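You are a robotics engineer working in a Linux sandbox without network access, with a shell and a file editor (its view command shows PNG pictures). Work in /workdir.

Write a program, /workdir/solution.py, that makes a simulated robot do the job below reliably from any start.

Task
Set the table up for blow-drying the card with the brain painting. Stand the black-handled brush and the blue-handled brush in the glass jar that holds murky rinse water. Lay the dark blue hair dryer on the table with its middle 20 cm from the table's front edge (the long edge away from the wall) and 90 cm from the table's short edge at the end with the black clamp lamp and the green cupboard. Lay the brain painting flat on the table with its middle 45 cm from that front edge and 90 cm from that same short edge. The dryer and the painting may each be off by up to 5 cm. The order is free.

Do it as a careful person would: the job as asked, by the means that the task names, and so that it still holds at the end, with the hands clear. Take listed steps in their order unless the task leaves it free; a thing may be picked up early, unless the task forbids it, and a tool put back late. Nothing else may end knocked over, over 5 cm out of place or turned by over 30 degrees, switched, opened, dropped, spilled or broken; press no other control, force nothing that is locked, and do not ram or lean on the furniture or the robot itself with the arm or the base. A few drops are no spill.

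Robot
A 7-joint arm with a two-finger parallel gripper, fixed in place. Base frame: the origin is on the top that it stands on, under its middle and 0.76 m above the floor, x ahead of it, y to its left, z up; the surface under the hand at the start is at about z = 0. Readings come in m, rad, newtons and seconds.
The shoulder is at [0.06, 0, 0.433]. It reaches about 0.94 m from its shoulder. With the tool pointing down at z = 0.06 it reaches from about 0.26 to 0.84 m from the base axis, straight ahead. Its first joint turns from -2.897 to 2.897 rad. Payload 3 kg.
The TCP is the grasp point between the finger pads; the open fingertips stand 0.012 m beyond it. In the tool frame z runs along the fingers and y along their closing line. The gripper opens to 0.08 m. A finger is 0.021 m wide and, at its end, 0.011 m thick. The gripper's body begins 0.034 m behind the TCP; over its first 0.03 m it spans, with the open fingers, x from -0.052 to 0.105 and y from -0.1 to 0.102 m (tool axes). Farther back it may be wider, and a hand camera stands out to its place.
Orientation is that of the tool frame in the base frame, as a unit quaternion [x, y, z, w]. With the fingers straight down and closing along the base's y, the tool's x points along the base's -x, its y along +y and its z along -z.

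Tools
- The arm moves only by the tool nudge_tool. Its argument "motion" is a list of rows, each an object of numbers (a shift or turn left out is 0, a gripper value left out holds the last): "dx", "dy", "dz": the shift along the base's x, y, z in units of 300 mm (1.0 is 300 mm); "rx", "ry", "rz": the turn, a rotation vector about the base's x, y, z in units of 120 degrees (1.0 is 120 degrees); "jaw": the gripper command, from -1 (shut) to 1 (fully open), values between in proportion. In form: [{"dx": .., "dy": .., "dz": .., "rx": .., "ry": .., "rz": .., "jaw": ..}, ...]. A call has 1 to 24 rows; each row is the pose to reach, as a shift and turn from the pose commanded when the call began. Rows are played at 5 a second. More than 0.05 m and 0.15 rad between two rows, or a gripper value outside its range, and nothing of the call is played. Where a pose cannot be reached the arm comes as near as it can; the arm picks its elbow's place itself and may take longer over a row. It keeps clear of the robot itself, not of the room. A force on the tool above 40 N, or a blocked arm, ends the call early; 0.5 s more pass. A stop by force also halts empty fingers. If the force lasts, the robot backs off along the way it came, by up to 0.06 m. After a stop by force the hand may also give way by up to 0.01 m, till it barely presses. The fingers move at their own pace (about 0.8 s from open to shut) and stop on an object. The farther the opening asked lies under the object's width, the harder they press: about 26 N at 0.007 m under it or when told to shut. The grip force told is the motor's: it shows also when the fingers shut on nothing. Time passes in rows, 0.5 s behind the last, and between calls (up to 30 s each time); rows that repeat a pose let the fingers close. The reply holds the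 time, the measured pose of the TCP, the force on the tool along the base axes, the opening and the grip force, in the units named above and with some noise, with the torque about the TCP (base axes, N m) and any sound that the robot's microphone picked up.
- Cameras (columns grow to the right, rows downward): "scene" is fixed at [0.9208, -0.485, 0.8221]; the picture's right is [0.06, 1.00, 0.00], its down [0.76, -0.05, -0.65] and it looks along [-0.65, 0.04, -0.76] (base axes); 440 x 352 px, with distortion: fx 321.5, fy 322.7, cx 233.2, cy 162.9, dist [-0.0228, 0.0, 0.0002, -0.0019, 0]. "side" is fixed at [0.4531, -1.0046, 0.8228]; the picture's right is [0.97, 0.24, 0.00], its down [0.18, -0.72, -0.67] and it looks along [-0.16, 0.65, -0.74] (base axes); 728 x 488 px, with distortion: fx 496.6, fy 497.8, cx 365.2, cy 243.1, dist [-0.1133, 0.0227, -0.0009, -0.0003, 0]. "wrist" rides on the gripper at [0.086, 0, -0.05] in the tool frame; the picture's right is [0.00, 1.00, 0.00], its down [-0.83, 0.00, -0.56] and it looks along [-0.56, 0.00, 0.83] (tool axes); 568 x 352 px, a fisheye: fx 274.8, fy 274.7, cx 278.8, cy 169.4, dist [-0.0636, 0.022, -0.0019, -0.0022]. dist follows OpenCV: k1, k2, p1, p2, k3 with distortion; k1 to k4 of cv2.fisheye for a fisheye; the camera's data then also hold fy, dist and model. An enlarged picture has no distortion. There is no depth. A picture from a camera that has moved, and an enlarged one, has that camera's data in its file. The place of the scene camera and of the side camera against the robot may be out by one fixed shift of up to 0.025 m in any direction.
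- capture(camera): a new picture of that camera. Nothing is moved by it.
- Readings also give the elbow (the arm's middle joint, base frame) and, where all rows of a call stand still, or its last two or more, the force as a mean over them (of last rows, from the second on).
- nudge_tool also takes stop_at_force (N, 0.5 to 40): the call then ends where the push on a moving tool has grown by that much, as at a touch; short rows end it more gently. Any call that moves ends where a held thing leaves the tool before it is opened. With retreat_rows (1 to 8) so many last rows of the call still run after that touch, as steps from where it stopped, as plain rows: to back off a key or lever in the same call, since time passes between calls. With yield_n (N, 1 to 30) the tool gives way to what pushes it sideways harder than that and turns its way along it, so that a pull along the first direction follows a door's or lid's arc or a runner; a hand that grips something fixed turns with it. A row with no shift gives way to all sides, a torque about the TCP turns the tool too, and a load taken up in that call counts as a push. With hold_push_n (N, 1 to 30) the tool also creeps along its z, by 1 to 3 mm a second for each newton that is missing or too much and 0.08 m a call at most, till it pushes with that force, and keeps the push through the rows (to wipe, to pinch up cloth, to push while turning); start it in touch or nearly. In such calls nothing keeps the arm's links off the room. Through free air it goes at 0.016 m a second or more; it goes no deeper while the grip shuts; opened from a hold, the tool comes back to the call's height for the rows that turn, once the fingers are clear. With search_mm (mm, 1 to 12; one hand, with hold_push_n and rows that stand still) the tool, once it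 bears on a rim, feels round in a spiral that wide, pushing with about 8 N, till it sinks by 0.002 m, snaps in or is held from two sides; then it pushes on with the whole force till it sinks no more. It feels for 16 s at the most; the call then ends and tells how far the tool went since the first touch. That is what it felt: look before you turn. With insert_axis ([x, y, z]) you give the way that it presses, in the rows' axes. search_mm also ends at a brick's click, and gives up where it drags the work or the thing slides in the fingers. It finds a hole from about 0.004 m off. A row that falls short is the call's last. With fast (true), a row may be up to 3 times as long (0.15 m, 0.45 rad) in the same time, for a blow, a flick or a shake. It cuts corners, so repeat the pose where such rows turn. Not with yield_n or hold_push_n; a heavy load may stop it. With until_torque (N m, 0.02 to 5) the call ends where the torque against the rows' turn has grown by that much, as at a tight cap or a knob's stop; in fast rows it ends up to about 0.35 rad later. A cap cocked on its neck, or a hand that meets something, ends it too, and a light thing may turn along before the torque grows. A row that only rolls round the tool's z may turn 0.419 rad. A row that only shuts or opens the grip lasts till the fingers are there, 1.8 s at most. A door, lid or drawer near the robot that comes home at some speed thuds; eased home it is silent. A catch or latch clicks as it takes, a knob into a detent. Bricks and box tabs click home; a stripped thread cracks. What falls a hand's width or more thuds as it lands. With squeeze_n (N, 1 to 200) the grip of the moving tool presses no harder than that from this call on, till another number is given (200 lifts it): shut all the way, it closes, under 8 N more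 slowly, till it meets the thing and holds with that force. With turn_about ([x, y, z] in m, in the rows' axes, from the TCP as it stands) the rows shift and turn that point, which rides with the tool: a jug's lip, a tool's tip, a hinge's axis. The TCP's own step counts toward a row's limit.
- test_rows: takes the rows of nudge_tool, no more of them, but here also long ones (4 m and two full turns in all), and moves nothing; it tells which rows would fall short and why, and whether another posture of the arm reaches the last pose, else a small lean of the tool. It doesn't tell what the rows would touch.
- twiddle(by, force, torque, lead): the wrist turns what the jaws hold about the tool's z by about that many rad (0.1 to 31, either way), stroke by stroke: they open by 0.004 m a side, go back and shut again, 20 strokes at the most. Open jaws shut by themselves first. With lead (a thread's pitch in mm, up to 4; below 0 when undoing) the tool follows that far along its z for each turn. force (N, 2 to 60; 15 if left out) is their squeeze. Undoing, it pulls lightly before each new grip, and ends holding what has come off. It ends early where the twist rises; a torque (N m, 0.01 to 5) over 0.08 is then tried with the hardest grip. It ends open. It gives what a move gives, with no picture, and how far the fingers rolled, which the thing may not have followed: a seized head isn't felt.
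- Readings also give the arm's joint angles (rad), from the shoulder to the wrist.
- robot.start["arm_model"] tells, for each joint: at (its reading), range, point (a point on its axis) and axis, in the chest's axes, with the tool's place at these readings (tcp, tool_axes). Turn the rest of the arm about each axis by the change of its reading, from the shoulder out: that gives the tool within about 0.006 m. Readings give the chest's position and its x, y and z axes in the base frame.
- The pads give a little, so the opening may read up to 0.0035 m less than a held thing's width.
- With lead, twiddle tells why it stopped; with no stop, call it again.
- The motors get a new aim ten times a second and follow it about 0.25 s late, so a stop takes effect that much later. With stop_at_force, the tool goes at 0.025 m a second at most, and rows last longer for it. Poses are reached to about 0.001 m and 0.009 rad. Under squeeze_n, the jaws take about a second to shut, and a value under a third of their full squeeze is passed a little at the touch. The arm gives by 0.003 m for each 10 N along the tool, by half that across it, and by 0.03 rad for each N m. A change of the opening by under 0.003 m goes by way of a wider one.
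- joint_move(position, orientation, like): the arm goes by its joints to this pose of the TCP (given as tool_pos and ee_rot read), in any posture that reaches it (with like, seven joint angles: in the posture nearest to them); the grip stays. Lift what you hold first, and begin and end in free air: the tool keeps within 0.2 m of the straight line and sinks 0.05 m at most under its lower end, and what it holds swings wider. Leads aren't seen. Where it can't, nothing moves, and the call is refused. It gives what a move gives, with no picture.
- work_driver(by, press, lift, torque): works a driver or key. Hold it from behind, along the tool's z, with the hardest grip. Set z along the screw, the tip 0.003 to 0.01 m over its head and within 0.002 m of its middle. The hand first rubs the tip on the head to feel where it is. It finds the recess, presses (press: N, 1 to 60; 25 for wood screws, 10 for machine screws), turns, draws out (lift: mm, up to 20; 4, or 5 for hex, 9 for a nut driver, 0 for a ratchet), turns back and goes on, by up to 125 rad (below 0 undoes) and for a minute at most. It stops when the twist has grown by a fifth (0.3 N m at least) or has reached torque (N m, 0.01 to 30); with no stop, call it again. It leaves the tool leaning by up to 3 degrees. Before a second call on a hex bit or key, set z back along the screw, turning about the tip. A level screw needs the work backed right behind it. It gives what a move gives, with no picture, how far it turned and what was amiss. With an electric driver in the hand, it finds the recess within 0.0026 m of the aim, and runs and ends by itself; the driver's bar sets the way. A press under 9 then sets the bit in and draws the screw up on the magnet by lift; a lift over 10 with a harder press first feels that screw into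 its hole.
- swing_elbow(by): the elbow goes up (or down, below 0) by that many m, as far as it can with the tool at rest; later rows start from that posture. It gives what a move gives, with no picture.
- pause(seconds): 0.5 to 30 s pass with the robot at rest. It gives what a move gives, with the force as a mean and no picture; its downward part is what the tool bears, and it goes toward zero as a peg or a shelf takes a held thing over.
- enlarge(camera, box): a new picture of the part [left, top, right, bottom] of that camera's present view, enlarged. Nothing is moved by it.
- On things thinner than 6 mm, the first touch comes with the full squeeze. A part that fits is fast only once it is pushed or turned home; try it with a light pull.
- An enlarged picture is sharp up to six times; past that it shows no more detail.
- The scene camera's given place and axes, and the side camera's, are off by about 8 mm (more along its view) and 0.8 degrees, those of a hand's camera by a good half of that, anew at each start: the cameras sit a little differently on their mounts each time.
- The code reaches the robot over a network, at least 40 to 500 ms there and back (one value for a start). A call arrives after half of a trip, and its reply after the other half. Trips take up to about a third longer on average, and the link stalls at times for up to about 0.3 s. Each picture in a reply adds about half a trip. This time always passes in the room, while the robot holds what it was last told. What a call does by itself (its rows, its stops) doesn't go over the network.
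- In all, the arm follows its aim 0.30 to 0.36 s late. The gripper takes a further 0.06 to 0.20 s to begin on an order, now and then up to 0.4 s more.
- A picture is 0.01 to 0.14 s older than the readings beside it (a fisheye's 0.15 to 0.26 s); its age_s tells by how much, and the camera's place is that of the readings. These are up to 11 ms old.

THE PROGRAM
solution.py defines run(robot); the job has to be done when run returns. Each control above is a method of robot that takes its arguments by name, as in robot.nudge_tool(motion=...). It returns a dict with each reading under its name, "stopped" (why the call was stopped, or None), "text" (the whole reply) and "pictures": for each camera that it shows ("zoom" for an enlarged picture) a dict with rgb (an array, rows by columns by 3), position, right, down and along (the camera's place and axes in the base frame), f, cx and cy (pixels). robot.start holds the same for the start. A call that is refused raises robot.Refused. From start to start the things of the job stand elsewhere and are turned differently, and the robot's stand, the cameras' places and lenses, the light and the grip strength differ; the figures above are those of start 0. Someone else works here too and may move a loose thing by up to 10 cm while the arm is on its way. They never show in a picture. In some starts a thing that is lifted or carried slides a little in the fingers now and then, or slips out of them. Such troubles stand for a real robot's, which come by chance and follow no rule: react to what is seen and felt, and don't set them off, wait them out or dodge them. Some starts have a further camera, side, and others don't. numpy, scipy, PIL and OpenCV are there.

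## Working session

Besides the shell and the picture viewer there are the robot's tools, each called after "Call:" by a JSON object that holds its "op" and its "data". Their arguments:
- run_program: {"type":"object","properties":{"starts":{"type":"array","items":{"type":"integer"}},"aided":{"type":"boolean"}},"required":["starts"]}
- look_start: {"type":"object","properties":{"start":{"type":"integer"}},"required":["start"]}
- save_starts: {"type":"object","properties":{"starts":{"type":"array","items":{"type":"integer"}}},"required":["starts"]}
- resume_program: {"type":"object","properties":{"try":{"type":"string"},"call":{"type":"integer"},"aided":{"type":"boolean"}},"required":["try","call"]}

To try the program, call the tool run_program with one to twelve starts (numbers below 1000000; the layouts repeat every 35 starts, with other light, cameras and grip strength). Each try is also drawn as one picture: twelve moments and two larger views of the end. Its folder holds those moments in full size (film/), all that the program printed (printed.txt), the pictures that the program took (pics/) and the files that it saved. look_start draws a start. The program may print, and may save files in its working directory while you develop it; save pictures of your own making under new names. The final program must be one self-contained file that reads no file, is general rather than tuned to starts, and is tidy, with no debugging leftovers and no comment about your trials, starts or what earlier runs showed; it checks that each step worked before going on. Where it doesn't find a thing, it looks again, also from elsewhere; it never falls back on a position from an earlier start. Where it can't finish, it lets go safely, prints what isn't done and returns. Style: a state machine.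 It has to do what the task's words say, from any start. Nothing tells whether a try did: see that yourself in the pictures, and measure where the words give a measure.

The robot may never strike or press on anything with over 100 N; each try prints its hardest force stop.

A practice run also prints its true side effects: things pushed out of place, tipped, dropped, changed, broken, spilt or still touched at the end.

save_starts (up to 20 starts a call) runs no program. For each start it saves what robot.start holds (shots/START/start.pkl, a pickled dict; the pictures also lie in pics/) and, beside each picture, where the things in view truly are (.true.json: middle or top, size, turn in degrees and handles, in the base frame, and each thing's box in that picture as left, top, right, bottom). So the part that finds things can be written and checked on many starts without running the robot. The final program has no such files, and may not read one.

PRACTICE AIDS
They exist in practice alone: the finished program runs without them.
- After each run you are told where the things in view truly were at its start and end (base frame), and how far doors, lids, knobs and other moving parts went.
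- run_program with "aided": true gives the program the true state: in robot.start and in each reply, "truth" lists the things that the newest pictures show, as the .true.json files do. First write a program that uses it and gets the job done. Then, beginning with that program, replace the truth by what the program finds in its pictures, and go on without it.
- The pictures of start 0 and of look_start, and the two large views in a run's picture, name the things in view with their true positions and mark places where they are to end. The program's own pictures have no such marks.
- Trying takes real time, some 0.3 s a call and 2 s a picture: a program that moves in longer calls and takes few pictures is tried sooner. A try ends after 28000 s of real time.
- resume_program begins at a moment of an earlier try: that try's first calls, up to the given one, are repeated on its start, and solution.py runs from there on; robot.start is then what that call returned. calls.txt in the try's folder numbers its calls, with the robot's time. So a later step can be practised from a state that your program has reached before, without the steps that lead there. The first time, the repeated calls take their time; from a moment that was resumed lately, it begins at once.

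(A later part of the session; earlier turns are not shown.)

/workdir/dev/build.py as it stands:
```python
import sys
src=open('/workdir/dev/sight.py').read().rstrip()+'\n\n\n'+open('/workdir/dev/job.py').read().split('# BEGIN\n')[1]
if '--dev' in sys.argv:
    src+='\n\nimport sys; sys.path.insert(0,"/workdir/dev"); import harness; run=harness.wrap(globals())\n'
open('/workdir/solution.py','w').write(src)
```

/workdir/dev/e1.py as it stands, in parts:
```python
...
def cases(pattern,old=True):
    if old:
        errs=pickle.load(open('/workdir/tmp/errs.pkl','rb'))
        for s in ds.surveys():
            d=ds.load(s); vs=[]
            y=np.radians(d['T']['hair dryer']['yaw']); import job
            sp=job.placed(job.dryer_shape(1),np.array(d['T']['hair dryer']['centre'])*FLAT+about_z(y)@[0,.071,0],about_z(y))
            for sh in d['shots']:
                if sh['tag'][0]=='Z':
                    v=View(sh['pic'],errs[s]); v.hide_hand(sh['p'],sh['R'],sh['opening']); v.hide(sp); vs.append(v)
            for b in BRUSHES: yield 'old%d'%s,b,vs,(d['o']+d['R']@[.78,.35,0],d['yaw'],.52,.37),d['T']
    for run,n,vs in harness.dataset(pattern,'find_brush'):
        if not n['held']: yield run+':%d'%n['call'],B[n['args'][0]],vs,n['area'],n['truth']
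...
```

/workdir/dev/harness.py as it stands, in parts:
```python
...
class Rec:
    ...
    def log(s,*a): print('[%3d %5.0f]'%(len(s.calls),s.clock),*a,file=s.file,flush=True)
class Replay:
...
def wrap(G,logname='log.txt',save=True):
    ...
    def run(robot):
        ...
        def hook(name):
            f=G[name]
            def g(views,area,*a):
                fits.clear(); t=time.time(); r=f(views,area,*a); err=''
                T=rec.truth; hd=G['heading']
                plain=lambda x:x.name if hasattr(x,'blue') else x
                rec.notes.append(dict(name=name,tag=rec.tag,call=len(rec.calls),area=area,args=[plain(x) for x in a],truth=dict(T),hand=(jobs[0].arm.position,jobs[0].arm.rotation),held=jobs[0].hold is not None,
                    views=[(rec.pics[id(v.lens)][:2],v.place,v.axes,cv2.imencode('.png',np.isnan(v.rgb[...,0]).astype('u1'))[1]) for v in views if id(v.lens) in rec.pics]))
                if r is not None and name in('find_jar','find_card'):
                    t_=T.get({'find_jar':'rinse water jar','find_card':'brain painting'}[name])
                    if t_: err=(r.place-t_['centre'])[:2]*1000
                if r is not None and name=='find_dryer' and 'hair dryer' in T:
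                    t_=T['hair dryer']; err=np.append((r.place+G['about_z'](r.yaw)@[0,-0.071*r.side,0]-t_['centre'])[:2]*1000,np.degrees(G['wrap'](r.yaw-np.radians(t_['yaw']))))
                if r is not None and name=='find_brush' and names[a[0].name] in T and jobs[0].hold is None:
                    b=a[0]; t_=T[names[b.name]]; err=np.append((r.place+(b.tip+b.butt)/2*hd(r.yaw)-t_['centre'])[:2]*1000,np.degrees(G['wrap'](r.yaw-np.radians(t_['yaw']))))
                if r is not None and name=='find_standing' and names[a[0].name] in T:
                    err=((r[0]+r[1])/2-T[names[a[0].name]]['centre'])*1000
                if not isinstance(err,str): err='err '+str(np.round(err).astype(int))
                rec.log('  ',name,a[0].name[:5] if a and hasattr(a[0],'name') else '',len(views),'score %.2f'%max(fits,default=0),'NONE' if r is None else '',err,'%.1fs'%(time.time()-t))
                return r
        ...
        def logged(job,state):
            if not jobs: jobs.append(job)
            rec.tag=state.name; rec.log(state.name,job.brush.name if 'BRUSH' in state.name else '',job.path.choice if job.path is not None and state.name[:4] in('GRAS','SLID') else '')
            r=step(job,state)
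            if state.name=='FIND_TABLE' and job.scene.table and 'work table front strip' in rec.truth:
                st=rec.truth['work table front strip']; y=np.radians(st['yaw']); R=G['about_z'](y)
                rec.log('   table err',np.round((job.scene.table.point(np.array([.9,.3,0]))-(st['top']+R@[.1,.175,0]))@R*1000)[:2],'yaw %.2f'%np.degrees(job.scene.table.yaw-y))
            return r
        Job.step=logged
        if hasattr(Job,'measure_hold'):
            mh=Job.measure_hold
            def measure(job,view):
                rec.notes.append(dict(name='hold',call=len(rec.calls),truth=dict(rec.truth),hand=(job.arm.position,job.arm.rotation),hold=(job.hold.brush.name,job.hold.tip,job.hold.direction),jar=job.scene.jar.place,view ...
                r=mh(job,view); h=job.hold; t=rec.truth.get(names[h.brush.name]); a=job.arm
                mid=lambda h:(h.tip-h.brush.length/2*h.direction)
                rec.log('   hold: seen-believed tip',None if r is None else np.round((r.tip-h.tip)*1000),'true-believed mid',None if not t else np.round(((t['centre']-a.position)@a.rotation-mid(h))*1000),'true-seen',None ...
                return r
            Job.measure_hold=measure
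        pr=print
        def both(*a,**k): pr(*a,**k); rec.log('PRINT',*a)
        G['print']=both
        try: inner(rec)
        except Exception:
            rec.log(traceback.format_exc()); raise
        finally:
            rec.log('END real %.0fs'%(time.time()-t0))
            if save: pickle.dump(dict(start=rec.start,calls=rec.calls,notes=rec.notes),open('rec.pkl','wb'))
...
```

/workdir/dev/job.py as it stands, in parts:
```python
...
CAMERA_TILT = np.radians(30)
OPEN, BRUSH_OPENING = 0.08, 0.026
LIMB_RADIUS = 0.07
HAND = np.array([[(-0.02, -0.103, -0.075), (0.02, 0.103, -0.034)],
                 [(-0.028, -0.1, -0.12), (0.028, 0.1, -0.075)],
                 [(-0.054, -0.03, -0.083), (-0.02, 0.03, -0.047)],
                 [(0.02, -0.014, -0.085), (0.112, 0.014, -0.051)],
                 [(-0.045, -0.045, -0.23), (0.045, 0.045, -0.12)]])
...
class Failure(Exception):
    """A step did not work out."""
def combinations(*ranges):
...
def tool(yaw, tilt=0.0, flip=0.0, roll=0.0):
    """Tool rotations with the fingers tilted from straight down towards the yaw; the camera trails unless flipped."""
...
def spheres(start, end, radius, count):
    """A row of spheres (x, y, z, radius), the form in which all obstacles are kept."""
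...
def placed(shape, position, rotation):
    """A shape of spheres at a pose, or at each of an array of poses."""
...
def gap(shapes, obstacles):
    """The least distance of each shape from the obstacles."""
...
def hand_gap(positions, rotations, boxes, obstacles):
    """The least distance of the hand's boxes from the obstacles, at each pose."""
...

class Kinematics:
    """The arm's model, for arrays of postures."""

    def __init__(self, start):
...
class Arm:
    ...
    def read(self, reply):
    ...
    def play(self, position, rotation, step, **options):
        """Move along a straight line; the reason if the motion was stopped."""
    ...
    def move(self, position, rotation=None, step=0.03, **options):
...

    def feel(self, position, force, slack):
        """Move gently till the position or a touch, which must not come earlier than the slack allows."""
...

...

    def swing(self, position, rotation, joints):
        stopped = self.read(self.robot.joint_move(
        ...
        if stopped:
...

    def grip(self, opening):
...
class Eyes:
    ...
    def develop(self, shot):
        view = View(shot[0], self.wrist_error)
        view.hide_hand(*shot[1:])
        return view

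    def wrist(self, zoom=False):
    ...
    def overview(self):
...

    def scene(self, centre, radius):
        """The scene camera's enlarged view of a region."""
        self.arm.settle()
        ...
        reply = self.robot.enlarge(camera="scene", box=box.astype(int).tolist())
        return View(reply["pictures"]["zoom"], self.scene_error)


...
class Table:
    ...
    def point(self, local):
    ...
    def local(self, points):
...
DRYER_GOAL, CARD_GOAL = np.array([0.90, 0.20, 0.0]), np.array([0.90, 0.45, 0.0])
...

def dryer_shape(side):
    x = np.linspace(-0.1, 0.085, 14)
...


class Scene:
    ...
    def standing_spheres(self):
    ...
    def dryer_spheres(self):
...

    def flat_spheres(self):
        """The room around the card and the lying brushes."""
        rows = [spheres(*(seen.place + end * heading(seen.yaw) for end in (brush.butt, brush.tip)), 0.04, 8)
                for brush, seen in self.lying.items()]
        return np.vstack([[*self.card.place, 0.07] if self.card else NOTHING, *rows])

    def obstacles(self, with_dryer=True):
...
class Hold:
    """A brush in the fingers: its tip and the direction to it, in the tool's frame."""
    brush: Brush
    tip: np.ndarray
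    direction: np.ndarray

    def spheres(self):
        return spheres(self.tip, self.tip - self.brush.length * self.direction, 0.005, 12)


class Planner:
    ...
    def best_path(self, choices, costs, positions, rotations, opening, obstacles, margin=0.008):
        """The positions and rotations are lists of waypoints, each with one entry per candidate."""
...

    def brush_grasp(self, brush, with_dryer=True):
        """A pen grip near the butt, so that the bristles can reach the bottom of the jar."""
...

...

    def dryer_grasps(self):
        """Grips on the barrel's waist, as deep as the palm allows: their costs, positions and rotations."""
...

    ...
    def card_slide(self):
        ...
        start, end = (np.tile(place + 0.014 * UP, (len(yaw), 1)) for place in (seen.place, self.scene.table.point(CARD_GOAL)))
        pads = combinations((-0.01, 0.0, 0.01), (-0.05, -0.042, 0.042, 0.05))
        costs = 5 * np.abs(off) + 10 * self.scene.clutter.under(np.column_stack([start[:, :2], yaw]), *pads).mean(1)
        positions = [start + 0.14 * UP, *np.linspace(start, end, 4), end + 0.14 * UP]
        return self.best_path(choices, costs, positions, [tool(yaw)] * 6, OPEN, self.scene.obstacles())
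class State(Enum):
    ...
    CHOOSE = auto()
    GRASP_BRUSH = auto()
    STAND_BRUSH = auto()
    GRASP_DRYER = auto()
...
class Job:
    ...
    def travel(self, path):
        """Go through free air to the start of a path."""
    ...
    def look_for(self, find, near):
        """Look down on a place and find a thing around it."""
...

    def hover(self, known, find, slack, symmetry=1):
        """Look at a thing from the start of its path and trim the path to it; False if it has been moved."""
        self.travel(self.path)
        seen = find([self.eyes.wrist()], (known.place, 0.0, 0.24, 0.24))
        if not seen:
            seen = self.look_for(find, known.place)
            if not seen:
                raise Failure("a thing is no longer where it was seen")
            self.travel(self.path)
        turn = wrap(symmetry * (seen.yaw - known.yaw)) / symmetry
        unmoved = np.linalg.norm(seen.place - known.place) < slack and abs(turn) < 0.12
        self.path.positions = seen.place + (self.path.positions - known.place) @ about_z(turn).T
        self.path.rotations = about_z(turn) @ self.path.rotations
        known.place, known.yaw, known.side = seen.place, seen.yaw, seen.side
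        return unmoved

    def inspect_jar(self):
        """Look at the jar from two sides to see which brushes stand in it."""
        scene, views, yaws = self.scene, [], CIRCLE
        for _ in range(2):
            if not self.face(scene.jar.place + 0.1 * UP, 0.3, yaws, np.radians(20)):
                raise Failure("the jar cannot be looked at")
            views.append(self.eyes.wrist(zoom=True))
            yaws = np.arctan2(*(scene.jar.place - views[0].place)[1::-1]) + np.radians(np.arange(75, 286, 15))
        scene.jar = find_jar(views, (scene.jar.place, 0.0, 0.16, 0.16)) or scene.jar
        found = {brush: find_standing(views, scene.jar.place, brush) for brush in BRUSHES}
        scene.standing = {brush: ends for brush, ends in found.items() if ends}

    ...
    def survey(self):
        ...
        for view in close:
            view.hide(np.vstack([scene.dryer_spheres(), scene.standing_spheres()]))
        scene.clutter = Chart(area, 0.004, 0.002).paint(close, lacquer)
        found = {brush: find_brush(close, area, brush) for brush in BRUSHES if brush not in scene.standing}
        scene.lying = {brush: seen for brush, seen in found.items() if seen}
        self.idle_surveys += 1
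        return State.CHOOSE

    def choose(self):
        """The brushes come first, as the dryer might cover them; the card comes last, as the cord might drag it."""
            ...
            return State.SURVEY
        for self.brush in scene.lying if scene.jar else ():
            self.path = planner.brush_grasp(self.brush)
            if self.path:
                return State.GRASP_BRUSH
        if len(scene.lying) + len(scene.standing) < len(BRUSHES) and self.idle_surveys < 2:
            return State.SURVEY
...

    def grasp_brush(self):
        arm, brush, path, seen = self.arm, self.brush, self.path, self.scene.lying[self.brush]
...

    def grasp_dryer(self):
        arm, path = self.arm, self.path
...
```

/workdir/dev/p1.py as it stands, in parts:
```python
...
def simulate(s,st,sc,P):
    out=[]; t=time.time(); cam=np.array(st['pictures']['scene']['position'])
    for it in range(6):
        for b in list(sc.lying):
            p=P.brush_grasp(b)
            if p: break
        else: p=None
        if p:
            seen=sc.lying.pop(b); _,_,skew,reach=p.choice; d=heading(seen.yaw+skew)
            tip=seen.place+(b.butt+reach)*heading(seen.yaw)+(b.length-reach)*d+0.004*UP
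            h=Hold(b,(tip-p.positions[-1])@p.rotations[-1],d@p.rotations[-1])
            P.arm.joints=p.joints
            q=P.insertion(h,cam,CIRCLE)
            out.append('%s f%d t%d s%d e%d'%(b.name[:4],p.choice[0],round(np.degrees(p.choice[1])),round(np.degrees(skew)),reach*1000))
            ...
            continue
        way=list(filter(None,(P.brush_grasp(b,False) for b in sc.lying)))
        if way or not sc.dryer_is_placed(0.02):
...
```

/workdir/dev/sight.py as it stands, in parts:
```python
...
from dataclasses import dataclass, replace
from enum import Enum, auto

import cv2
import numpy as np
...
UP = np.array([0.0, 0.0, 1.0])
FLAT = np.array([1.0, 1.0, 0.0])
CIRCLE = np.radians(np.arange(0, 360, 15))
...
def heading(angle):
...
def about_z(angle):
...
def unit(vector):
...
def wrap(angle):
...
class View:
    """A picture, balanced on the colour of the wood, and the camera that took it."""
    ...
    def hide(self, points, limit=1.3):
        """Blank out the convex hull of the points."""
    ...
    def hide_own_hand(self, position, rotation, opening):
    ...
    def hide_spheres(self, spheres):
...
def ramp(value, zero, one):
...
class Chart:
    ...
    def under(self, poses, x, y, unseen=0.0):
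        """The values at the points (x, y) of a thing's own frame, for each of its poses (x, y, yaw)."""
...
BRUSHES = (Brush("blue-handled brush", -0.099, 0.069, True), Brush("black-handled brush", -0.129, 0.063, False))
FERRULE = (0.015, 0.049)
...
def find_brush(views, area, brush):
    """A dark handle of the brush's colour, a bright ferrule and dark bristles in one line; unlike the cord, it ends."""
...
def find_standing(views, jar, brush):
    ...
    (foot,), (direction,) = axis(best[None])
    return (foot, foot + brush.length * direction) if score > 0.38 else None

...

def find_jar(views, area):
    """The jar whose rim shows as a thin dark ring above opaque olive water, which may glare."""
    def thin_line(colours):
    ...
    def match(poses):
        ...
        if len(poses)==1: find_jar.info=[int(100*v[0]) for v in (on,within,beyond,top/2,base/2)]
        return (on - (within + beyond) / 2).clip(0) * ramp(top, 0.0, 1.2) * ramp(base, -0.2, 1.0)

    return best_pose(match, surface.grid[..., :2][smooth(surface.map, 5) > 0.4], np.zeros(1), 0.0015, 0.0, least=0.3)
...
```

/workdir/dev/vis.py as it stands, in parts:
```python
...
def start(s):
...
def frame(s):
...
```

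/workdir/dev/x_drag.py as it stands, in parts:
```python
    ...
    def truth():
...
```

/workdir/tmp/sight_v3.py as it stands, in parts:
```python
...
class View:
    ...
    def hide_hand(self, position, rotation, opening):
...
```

```bash
cd /workdir/dev; python3 - <<'E'
s=open('sight.py').read()
def rep(a,b,n=1):
    global s
    assert s.count(a)==n,(a,s.count(a))
    s=s.replace(a,b)
rep('''def find_jar(views, area):
    """The jar whose rim shows as a thin dark ring above opaque olive water, which may glare."""''','''def find_jar(views, area, doubt=0.0):
    """A thin dark rim above opaque olive water, which may glare; with some doubt if it is off the area's middle."""''')
rep('''        return (on - (within + beyond) / 2).clip(0) * ramp(top, 0.0, 1.2) * ramp(base, -0.2, 1.0)
''','''        trust = 1 - doubt * ramp(np.linalg.norm(poses[:, :2] - area[0][:2], axis=1), 0.01, 0.02)
        return trust * (on - (within + beyond) / 2).clip(0) * ramp(top, 0.0, 1.2) * ramp(base, -0.2, 1.0)
''')
open('sight.py','w').write(s)

s=open('job.py').read()
rep("view.hide_hand(*shot[1:])","view.hide_own_hand(*shot[1:])")
rep("view.hide(np.vstack([scene.dryer_spheres(), scene.standing_spheres()]))","view.hide_spheres(np.vstack([scene.dryer_spheres(), scene.standing_spheres()]))")
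rep('''        return View(reply["pictures"]["zoom"], self.scene_error)
''','''        view = View(reply["pictures"]["zoom"], self.scene_error)
        for low, high in HAND:
            view.hide(self.arm.position + combinations(*zip(low, high)).T @ self.arm.rotation.T)
        return view
''')
rep('''    def scene(self, centre, radius):
        """The scene camera's enlarged view of a region."""''','''    def scene(self, centre, radius):
        """The scene camera's enlarged view of a region, without the hand."""''')
rep('''OPEN, BRUSH_OPENING = 0.08, 0.026
''','''PINCH = np.array([0.0, 0.0, 0.009])
OPEN, BRUSH_OPENING = 0.08, 0.026
FETCH_OPENINGS = (0.018, 0.012, 0.007)
''')
rep('''class Kinematics:''','''def pinching(spots, rotations, opening):
    """Tool positions with the fingertips on the table, on either side of a brush that lies at the spot."""
    corners = combinations((-0.008, 0.008), (-opening / 2 - 0.008, opening / 2 + 0.008), [0.013])
    height = -(rotations[..., 2, :] @ corners).min(-1, keepdims=True)
    return spots * FLAT + 0.004 * UP + (height - 0.004) / rotations[..., 2, 2:] * rotations[..., 2]


def looking_over(positions, rotations):
    """Tool positions from which the wrist camera sees the whole of a brush that is to be pinched."""
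    return positions + 0.13 * UP + 0.05 * rotations[..., 0] * FLAT


class Kinematics:''')
a=s.index("    def feel(self"); b=s.index("    def swing(self")
s=s[:a]+'''    def feel(self, position, force, slack, step=0.012):
        """Move gently till the position or a touch; a touch that comes early is felt for a second time."""
        for _ in range(2):
            self.play(position, self.rotation, step, stop_at_force=force)
            if np.linalg.norm(position - self.position) < slack:
                return
        raise Failure("the hand met something on its way")

    def touch_down(self, position):
        """Set the fingertips on the table, which they should meet at the position."""
        if self.position[2] > position[2] + 0.01:
            self.feel(position + 0.007 * UP, 4, 0.004)
        self.feel(position - 0.003 * UP, 3, 0.0055, step=0.0015)

'''+s[b:]
rep('''    def flat_spheres(self):
        """The room around the card and the lying brushes."""
        rows = [spheres(*(seen.place + end * heading(seen.yaw) for end in (brush.butt, brush.tip)), 0.04, 8)
                for brush, seen in self.lying.items()]
''','''    def flat_spheres(self, but=None):
        """The room around the card and the lying brushes."""
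        rows = [placed(brush_shape(brush, 0.04), seen.place, about_z(seen.yaw))
                for brush, seen in self.lying.items() if brush is not but]
''')
rep('''def dryer_shape(side):''','''def brush_shape(brush, radius):
    return spheres((brush.butt, 0.0, 0.004), (brush.tip, 0.0, 0.004), radius, 12)


def dryer_shape(side):''')
rep('''    """A brush in the fingers: its tip and the direction to it, in the tool's frame."""
    brush: Brush
    tip: np.ndarray
    direction: np.ndarray

''','''    """A brush in the fingers: how far its tip is ahead of them, and in which direction of the tool's frame."""
    brush: Brush
    ahead: float
    direction: np.ndarray

    @property
    def tip(self):
        return PINCH + self.ahead * self.direction

''')
a=s.index("    def brush_grasp(self"); b=s.index("    def dryer_grasps(self")
s=s[:a]+'''    def clutter_at(self, spots, yaws, offsets):
        """How much of the cord, or of anything as dark, lies where fingertips at these offsets would land."""
        pads = combinations((-0.012, 0.0, 0.012), np.outer(offsets, (-1, 1)).ravel())
        return self.scene.clutter.under(np.column_stack([spots[:, :2], yaws]), *pads).mean(1)

    def brush_grasp(self, brush, with_dryer=True):
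        """A pen grip near the butt, so that the bristles can reach the bottom of the jar."""
        seen = self.scene.lying[brush]
        flip, tilt, skew, reach = choices = combinations(
            (0, 1), np.radians([10, 18, 0]), np.radians([0, -15, 15]), (0.036, 0.045, 0.056, 0.07))
        rotations = tool(seen.yaw + skew, tilt, flip)
        spots = seen.place + (brush.butt + reach)[:, None] * heading(seen.yaw)
        grasps = pinching(spots, rotations, BRUSH_OPENING)
        costs = (6 * np.abs(tilt - np.radians(8)) + 4 * np.abs(skew) + 40 * np.abs(reach - 0.25 * brush.length)
                 + 10 * self.clutter_at(spots, seen.yaw + skew, (0.01, 0.018, 0.026)))
        positions = [looking_over(grasps, rotations), *(grasps + rise * UP for rise in (0.13, 0.08, 0.04, 0.0))]
        return self.best_path(choices, costs, positions, [rotations] * 5, BRUSH_OPENING, self.scene.obstacles(with_dryer))

    def brush_fetch(self, brush):
        """Pinch the thick of the handle and draw the brush to where a pen grip, the path's last pose, can take it."""
        scene, seen = self.scene, self.scene.lying[brush]
        way, distance = combinations(CIRCLE[::2], (0.05, 0.09, 0.13, 0.17))
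        shifts = distance[:, None] * heading(way)
        swept = placed(brush_shape(brush, 0.01), seen.place + np.linspace(0, shifts, 6, axis=1), about_z(seen.yaw))
        room = gap(swept, np.vstack([scene.obstacles(), scene.flat_spheres(but=brush)]))
        across = scene.table.local(swept[:, -1, :, :3])[..., 1]
        free = (room[:, 1:].min(1) > np.minimum(0.0, room[:, 0])) & (across.min(1) > 0.03) & (across.max(1) < 0.55)
        pens = seen.place + (brush.butt + 0.045) * heading(seen.yaw) + shifts
        shift_costs = (6 * distance + 40 * (np.linalg.norm(pens - self.kinematics.pivots[0], axis=1) - 0.84).clip(0)
                       + 10 * scene.clutter.under(swept[:, 2:, :, :3].reshape(-1, 3), 0.0, np.zeros(1)).reshape(len(way), -1).mean(1))
        shift, flip, tilt, roll, along = choices = combinations(
            np.argsort(np.where(free, shift_costs, np.inf))[:min(8, free.sum())], (0, 1),
            np.radians([0, -10, 10, -20, 20]), np.radians([0, -10, 10, -14, 14, -18, 18]), (0.0, -0.015, 0.03)).reshape(5, -1)
        if not len(shift):
            return None
        shift = shift.astype(int)
        rotations, pen = tool(seen.yaw, tilt, flip, roll), tool(seen.yaw, 0.0, flip)
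        spots = seen.place + along[:, None] * heading(seen.yaw)
        grasps = pinching(spots, rotations, FETCH_OPENINGS[0])
        costs = (shift_costs[shift] + 2 * np.abs(tilt) + 5 * np.abs(roll) + 30 * np.abs(along)
                 + 10 * self.clutter_at(spots, np.full(len(spots), seen.yaw), (0.01, 0.02)))
        positions = [looking_over(grasps, rotations), grasps + 0.13 * UP, *np.linspace(grasps, grasps + shifts[shift], 3),
                     grasps + shifts[shift] + 0.13 * UP, pinching(pens[shift], pen, BRUSH_OPENING)]
        return self.best_path(choices, costs, positions, [rotations] * 6 + [pen], BRUSH_OPENING, scene.obstacles())

    def insertion(self, hold, camera):
        """Above the jar, down into it and away, with the held brush side-on to the scene camera and in its sight."""
        scene, jar = self.scene, self.scene.jar.place
        yaw, lean, aside, depth = choices = combinations(
            CIRCLE, np.radians([15, 5, 25]), (0.0, -0.013, 0.013), (0.018, 0.035, 0.05))
        rotations = tool(yaw, np.arcsin(hold.direction[2]) + lean - np.pi / 2, hold.direction[0] > 0)
        above = jar + aside[:, None] * heading(yaw + np.pi / 2) + 0.135 * UP - rotations @ hold.tip
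        inside = above + 0.045 * np.tan(lean)[:, None] * heading(yaw) + (depth - 0.135)[:, None] * UP
        away = inside - 0.09 * rotations[:, :, 2]
        crowding = np.min([gap(placed(hold.spheres(), position, rotations), scene.standing_spheres())
                           for position in np.linspace(above, inside, 6)], 0)
        sight = np.vstack([spheres(spot, spot + 0.3 * unit(camera - spot), 0.0, 12)
                           for spot in jar + np.outer((0.1, 0.17), UP)])
        side_on = np.abs(heading(yaw + np.pi / 2) @ unit((camera - jar) * FLAT))
        others = [scene.table.point(DRYER_GOAL), *(seen.place for seen in (scene.dryer, *scene.lying.values()) if seen)]
        overhang = cdist(jar - 0.07 * heading(yaw), others).min(1)
        costs = (3 * np.abs(lean - np.radians(15)) + 20 * np.abs(aside) + 40 * depth + 2 * ramp(crowding, 0.004, -0.006)
                 + 3 * ramp(hand_gap(above, rotations, HAND, sight), 0.035, 0.0) + 2 * ramp(side_on, 0.75, 0.2)
                 + ramp(overhang, 0.25, 0.1))
        return self.best_path(choices, costs, [above, (above + inside) / 2, inside, away], [rotations] * 4,
                              BRUSH_OPENING, scene.obstacles())

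'''+s[b:]
rep('''        pads = combinations((-0.01, 0.0, 0.01), (-0.05, -0.042, 0.042, 0.05))
        costs = 5 * np.abs(off) + 10 * self.scene.clutter.under(np.column_stack([start[:, :2], yaw]), *pads).mean(1)
''','''        costs = 5 * np.abs(off) + 10 * self.clutter_at(start, yaw, (0.042, 0.05))
''')
rep('''    GRASP_BRUSH = auto()
''','''    FETCH_BRUSH = auto()
    GRASP_BRUSH = auto()
''')
a=s.index("    def hover(self"); b=s.index("    def inspect_jar(self")
s=s[:a]+'''    def hover(self, known, find, slack, symmetry=1):
        """Look at a thing from the start of its path and trim the path to it; False if it has been moved."""
        def turn(seen):
            return wrap(symmetry * (seen.yaw - known.yaw)) / symmetry

        def unmoved(seen):
            return seen and np.linalg.norm(seen.place - known.place) < slack and abs(turn(seen)) < 0.12

        self.travel(self.path)
        seen = find([self.eyes.wrist()], (known.place, 0.0, 0.24, 0.24))
        if not unmoved(seen):
            seen = self.look_for(find, known.place)
            if not seen:
                raise Failure("a thing is no longer where it was seen")
            if not unmoved(seen):
                known.place, known.yaw, known.side = seen.place, seen.yaw, seen.side
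                return False
            self.travel(self.path)
        self.path.positions = seen.place + (self.path.positions - known.place) @ about_z(turn(seen)).T
        self.path.rotations = about_z(turn(seen)) @ self.path.rotations
        known.place, known.yaw = seen.place, seen.yaw
        self.idle_surveys = 0
        return True

'''+s[b:]
rep("scene.jar = find_jar(views, (scene.jar.place, 0.0, 0.16, 0.16)) or scene.jar","scene.jar = find_jar(views, (scene.jar.place, 0.0, 0.16, 0.16)) or scene.jar")
rep('''        found = {brush: find_brush(close, area, brush) for brush in BRUSHES if brush not in scene.standing}
''','''        before_palette = (scene.table.point([0.78, 0.3, 0]), scene.table.yaw, 0.52, 0.33)
        found = {brush: find_brush(close, before_palette, brush) for brush in BRUSHES if brush not in scene.standing}
''')
rep('''        for self.brush in scene.lying if scene.jar else ():
            self.path = planner.brush_grasp(self.brush)
            if self.path:
                return State.GRASP_BRUSH
''','''        for plan, state in ((planner.brush_grasp, State.GRASP_BRUSH), (planner.brush_fetch, State.FETCH_BRUSH)):
            for self.brush in scene.lying if scene.jar else ():
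                self.path = plan(self.brush)
                if self.path:
                    return state
''')
a=s.index("    def grasp_brush(self"); b=s.index("    def grasp_dryer(self")
s=s[:a]+'''    def fetch_brush(self):
        """A leaning grip cannot take the brush, but it can cage it and draw it along the table."""
        arm, path, seen, find = self.arm, self.path, self.scene.lying[self.brush], partial(find_brush, brush=self.brush)
        if not self.hover(seen, find, 0.01):
            return State.CHOOSE
        _, _, _, roll, along = path.choice
        arm.move(path.positions[1], path.rotations[1])
        for opening in FETCH_OPENINGS:
            arm.grip(opening)
            arm.touch_down(pinching(seen.place + along * heading(seen.yaw), arm.rotation, opening))
        if abs(roll) < np.radians(15):
            arm.grip(0.003)
        shift = path.positions[4] - path.positions[2]
        arm.move(arm.position + shift + 0.0005 * UP, step=0.008)
        arm.grip(FETCH_OPENINGS[1])
        arm.move(path.positions[5], step=0.015)
        arm.grip(OPEN)
        fetched = self.look_for(find, seen.place + shift)
        if not fetched or np.linalg.norm(fetched.place - seen.place) < 0.015:
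            raise Failure(f"the {self.brush.name} has not come along")
        self.scene.lying[self.brush] = fetched
        return State.CHOOSE

    def grasp_brush(self):
        arm, brush, path, seen = self.arm, self.brush, self.path, self.scene.lying[self.brush]
        if not self.hover(seen, partial(find_brush, brush=brush), 0.01):
            return State.CHOOSE
        arm.move(path.positions[1], path.rotations[1])
        arm.grip(BRUSH_OPENING)
        arm.touch_down(path.positions[-1])
        arm.grip(0.0)
        if not 0.0015 < arm.opening < 0.009:
            raise Failure(f"the fingers have not closed on the {brush.name}")
        _, _, skew, reach = path.choice
        self.hold = Hold(brush, brush.length - reach, heading(seen.yaw + skew) @ arm.rotation)
        del self.scene.lying[brush]
        arm.move(path.positions[1], step=0.02)
        return State.STAND_BRUSH

    def watch_jar(self):
        """The scene camera's view of the jar and the hand, and where the jar is in it if it has been moved."""
        known = self.scene.jar.place
        view = self.eyes.scene(known + (self.arm.position[2] / 2) * UP, 0.2)
        seen = find_jar([view], (known, 0.0, 0.16, 0.16), doubt=0.35)
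        return view, seen if seen and np.linalg.norm(seen.place - known) > 0.008 else None

    def lined_up(self):
        """Check that the jar and the held brush are as planned; note it where they are not."""
        arm, hold, scene = self.arm, self.hold, self.scene
        view, moved = self.watch_jar()
        if moved:
            scene.standing = {brush: ends + moved.place - scene.jar.place for brush, ends in scene.standing.items()}
            scene.jar = moved
        axes = np.array([hold.direction, np.cross([0.0, 1.0, 0.0], hold.direction)])
        swing = find_held(view, arm.position + arm.rotation @ PINCH, axes @ arm.rotation.T,
                          hold.ahead - hold.brush.tip + FERRULE[0])
        swung = swing is not None and abs(swing) > 0.06
        if swung:
            hold.direction = heading(swing)[:2] @ axes
        return not (moved or swung)

    def stand_brush(self):
        arm, brush = self.arm, self.brush
        for tries_left in reversed(range(5)):
            path = self.planner.insertion(self.hold, self.eyes.overview().place)
            self.travel(path)
            if arm.opening < 0.0015:
                raise Failure(f"the {brush.name} has slipped out")
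            if self.lined_up():
                arm.feel(path.positions[2], 3, 0.02)
                if not (tries_left and self.watch_jar()[1]):
                    break
                arm.move(path.positions[0], step=0.015)
        else:
            raise Failure(f"the {brush.name} cannot be lined up with the jar")
        arm.grip(BRUSH_OPENING)
        self.hold = None
        arm.move(path.positions[3], step=0.015)
        arm.move(arm.position + 0.05 * UP)
        arm.grip(OPEN)
        self.inspect_jar()
        if brush not in self.scene.standing:
            raise Failure(f"the {brush.name} is not seen standing in the jar")
        return State.CHOOSE

'''+s[b:]
rep('''            return State.CHOOSE
        self.idle_surveys = 0
''','''            return State.CHOOSE
''',2)
rep('''                self.travel(self.path)
                arm.feel(self.path.positions[-1], 4, 0.02)
''','''                self.travel(self.path)
                arm.move(self.path.positions[1])
                arm.feel(self.path.positions[-1], 4, 0.02)
''')
rep("scene.standing = {brush: ends for brush, ends in found.items() if ends}","scene.standing = {brush: ends for brush, ends in found.items() if ends is not None}")
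open('job.py','w').write(s)
s=open('sight.py').read()
rep("from enum import Enum, auto\n","from enum import Enum, auto\nfrom functools import partial\n")
rep("return (foot, foot + brush.length * direction) if score","return np.array([foot, foot + brush.length * direction]) if score")
open('sight.py','w').write(s)

s=open('harness.py').read()
rep("def g(views,area,*a):\n                fits.clear(); t=time.time(); r=f(views,area,*a); err=''","def g(views,area,*a,**k):\n                fits.clear(); t=time.time(); r=f(views,area,*a,**k); err=''; a=(*a,*k.values())")
a=s.index("        if hasattr(Job,'measure_hold')"); b=s.index("        pr=print")
s=s[:a]+'''        fh=G['find_held']
        def find_held(view,*args):
            job=jobs[0]; h=job.hold; a=job.arm
            rec.notes.append(dict(name='hold',call=len(rec.calls),truth=dict(rec.truth),hand=(a.position,a.rotation),hold=(h.brush.name,h.tip,h.direction),jar=job.scene.jar.place,views=[(rec.pics[id(view.lens)][:2],view.place,view.axes,None)]))
            fits.clear(); r=fh(view,*args); t=rec.truth.get(names[h.brush.name])
            rec.log('   find_held score %.2f'%max(fits),None if r is None else 'swing %.0f'%np.degrees(r),'true-believed',None if not t else np.round(((t['centre']-a.position)@a.rotation-h.tip+h.brush.length/2*h.direction)*1000),'open %.4f'%a.opening)
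            return r
        G['find_held']=find_held
'''+s[b:]
rep("state.name[:4] in('GRAS','SLID')","state.name[:4] in('GRAS','SLID','FETC')")
open('harness.py','w').write(s)

s=open('p1.py').read()
rep('''            tip=seen.place+(b.butt+reach)*heading(seen.yaw)+(b.length-reach)*d+0.004*UP
            h=Hold(b,(tip-p.positions[-1])@p.rotations[-1],d@p.rotations[-1])''','''            h=Hold(b,b.length-reach,d@p.rotations[-1])''')
rep("P.insertion(h,cam,CIRCLE)","P.insertion(h,cam)")
rep("range(6)","range(8)")
rep('''        way=list(''','''        for b in list(sc.lying):
            p=P.brush_fetch(b)
            if p: break
        else: p=None
        if p:
            sh=p.positions[4]-p.positions[2]; sc.lying[b].place=sc.lying[b].place+sh
            out.append('FETCH %s %s t%d r%d x%d;'%(b.name[:4],np.round((sh@about_z(sc.table.yaw))[:2]*100),np.degrees(p.choice[2]),np.degrees(p.choice[3]),p.choice[4]*1000)); continue
        way=list(''')
open('p1.py','w').write(s)
s=open('e1.py').read()
rep("v.hide_hand(","v.hide_own_hand("); rep("v.hide(sp)","v.hide_spheres(sp)")
open('e1.py','w').write(s)
E
(python3 p1.py $(seq 0 17) > ../tmp/p1a.txt 2>&1 &  python3 p1.py $(seq 18 34) > ../tmp/p1b.txt 2>&1; wait); cat ../tmp/p1a.txt ../tmp/p1b.txt
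```

```text
0 blue f1 t10 s0 e45 b117 l15 d18 r3; FETCH blac [-4. -4.] t0 r0 x30; blac f1 t0 s0 e45 b117 l15 d18 r3; dry h15 t-15 lean15 up5; card 6s
1 blue f0 t10 s0 e45 b108 l15 d18 r3; blac f1 t10 s0 e45 b108 l15 d18 r3; dry h15 t-81 lean15 up5; card 4s
2 blue f1 t10 s0 e45 b97 l5 d18 r3; blac f1 t10 s0 e45 b97 l5 d18 r3; dry h-15 t63 lean0 up5; card 4s
3 blue f1 t10 s0 e56 b130 l15 d18 r3; blac f0 t10 s0 e45 b130 l15 d18 r3; dry h-45 t121 lean23 up5; card 5s
4 blue f0 t10 s0 e45 b110 l15 d18 r2; blac f0 t10 s0 e45 b110 l15 d18 r3; dry h15 t-133 lean11 up5; card 3s
5 blac f1 t10 s0 e45 b91 l15 d18 r3; FETCH blue [-16.  -4.] t-10 r-10 x0; blue f1 t10 s0 e45 b91 l15 d18 r3; dry h15 t-124 lean11 up5; card 5s
6 blue f1 t10 s0 e45 b131 l15 d18 r3; blac f0 t10 s0 e45 b93 l15 d18 r3; dry h0 t-11 lean15 up5; card 5s
7 blue f1 t10 s0 e45 b95 l5 d18 r3; blac f1 t10 s0 e45 b95 l5 d18 r3; dry h15 t1 lean25 up5; card 4s
8 blue f0 t10 s0 e70 b119 l15 d35 r3; blac f0 t10 s0 e45 b119 l15 d18 r3; dry h0 t2 lean15 up5; card 5s
9 blue f0 t10 s0 e45 b128 l15 d18 r3; blac f1 t10 s0 e45 b128 l15 d18 r3; dry h15 t-48 lean15 up5; card 5s
10 blue f1 t10 s0 e45 b98 l15 d18 r3; blac f0 t10 s0 e45 b98 l15 d18 r3; dry h-15 t151 lean7 up5; card 4s
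11 blue f0 t10 s0 e45 b109 l15 d18 r3; blac f0 t10 s0 e45 b109 l15 d18 r3; dry h-15 t145 lean8 up5; card 4s
12 blue f1 t10 s0 e45 b126 l15 d18 r3; blac f1 t10 s0 e45 b126 l15 d18 r3; dry h-15 t47 lean14 up5; card 5s
13 blue f0 t10 s0 e45 b121 l15 d18 r3; blac f0 t10 s0 e45 b121 l15 d18 r3; dry h15 t-72 lean15 up5; card 4s
14 blue f1 t10 s0 e45 b109 l15 d18 r3; blac f0 t10 s0 e70 b109 l15 d18 r3; dry h15 t-78 lean0 up5; card 4s
15 blue f1 t10 s0 e45 b127 l15 d18 r3; blac f1 t10 s0 e45 b127 l15 d18 r3; dry h15 t-45 lean8 up5; card 4s
16 blue f0 t10 s0 e45 b127 l15 d18 r3; blac f1 t10 s0 e45 b127 l15 d18 r3; dry h15 t-4 lean15 up5; card 4s
17 blue f1 t10 s0 e45 b105 l15 d18 r3; blac f0 t10 s0 e45 b105 l15 d18 r3; dry h15 t3 lean28 up5; card 3s
18 blue f0 t18 s0 e36 b121 l15 d18 r3; blac f1 t10 s0 e45 b121 l15 d18 r3; dry h-15 t58 lean15 up5; card 4s
19 blue f0 t10 s0 e45 b125 l15 d18 r3; blac f1 t10 s0 e45 b110 l15 d18 r3; dry h-15 t151 lean14 up5; card 4s
20 blue f0 t10 s0 e45 b118 l15 d18 r3; blac f0 t10 s0 e45 b118 l15 d18 r3; dry h15 t8 lean34 up5; card 4s
21 blue f1 t10 s0 e45 b97 l15 d18 r5; blac f0 t10 s0 e45 b97 l15 d18 r3; dry h-15 t73 lean0 up5; card 4s
22 blac f0 t10 s0 e45 b116 l15 d18 r3; FETCH blue [-6.  6.] t0 r0 x0; blue f1 t10 s0 e45 b116 l15 d18 r3; dry h0 t2 lean15 up5; card 6s
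23 blac f0 t10 s0 e45 b121 l15 d18 r3; FETCH blue [5. 1.] t-10 r0 x0; blue f1 t10 s0 e45 b91 l5 d18 r3; dry h-75 t96 lean34 up5; card 8s
24 blue f1 t10 s0 e45 b96 l5 d18 r5; blac f1 t10 s0 e45 b96 l5 d18 r3; dry h-60 t114 lean23 up5; card 4s
25 blue f0 t18 s0 e36 b127 l15 d18 r3; blac f1 t10 s0 e45 b127 l15 d18 r3; dry h15 t-80 lean0 up5; card 4s
26 blue f1 t10 s0 e45 b113 l15 d18 r3; blac f0 t10 s0 e45 b113 l15 d18 r3; dry h-15 t32 lean15 up5; card 4s
27 blue f1 t10 s0 e45 b130 l15 d18 r3; blac f1 t10 s0 e45 b130 l15 d18 r3; dry h15 t-76 lean0 up5; card 3s
28 blue f0 t10 s0 e45 b119 l15 d18 r3; blac f1 t10 s0 e45 b105 l15 d18 r3; dry h15 t-71 lean7 up5; card 4s
29 blue f0 t10 s0 e45 b116 l15 d18 r3; blac f0 t10 s0 e45 b116 l15 d18 r3; dry h-15 t69 lean15 up5; card 4s
30 blac f1 t10 s0 e45 b137 l15 d18 r3; FETCH blue [-9.  9.] t10 r18 x-15; blue f1 t10 s0 e45 b137 l15 d18 r3; dry h0 t-11 lean15 up5; card 8s
31 blac f1 t10 s0 e45 b50 l15 d18 r3; FETCH blue [-9.  2.] t0 r-10 x0; blue f0 t10 s0 e45 b50 l25 d35 r2; dry h-15 t58 lean15 up5; card 4s
32 blue f1 t10 s0 e45 b102 l15 d18 r3; blac f0 t10 s0 e45 b102 l15 d18 r3; dry h15 t-12 lean15 up5; card 4s
33 blue f1 t10 s0 e45 b91 l5 d18 r3; blac f0 t10 s0 e45 b106 l5 d18 r3; dry h15 t-33 lean14 up5; card 4s
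34 blue f0 t10 s0 e45 b105 l15 d18 r3; blac f0 t10 s0 e45 b105 l15 d18 r3; dry h0 t-9 lean15 up5; card 4s
```

```bash
cd /workdir; python3 dev/build.py --dev; python3 -c "import ast;ast.parse(open('solution.py').read())"
```

```text
(no output)
```

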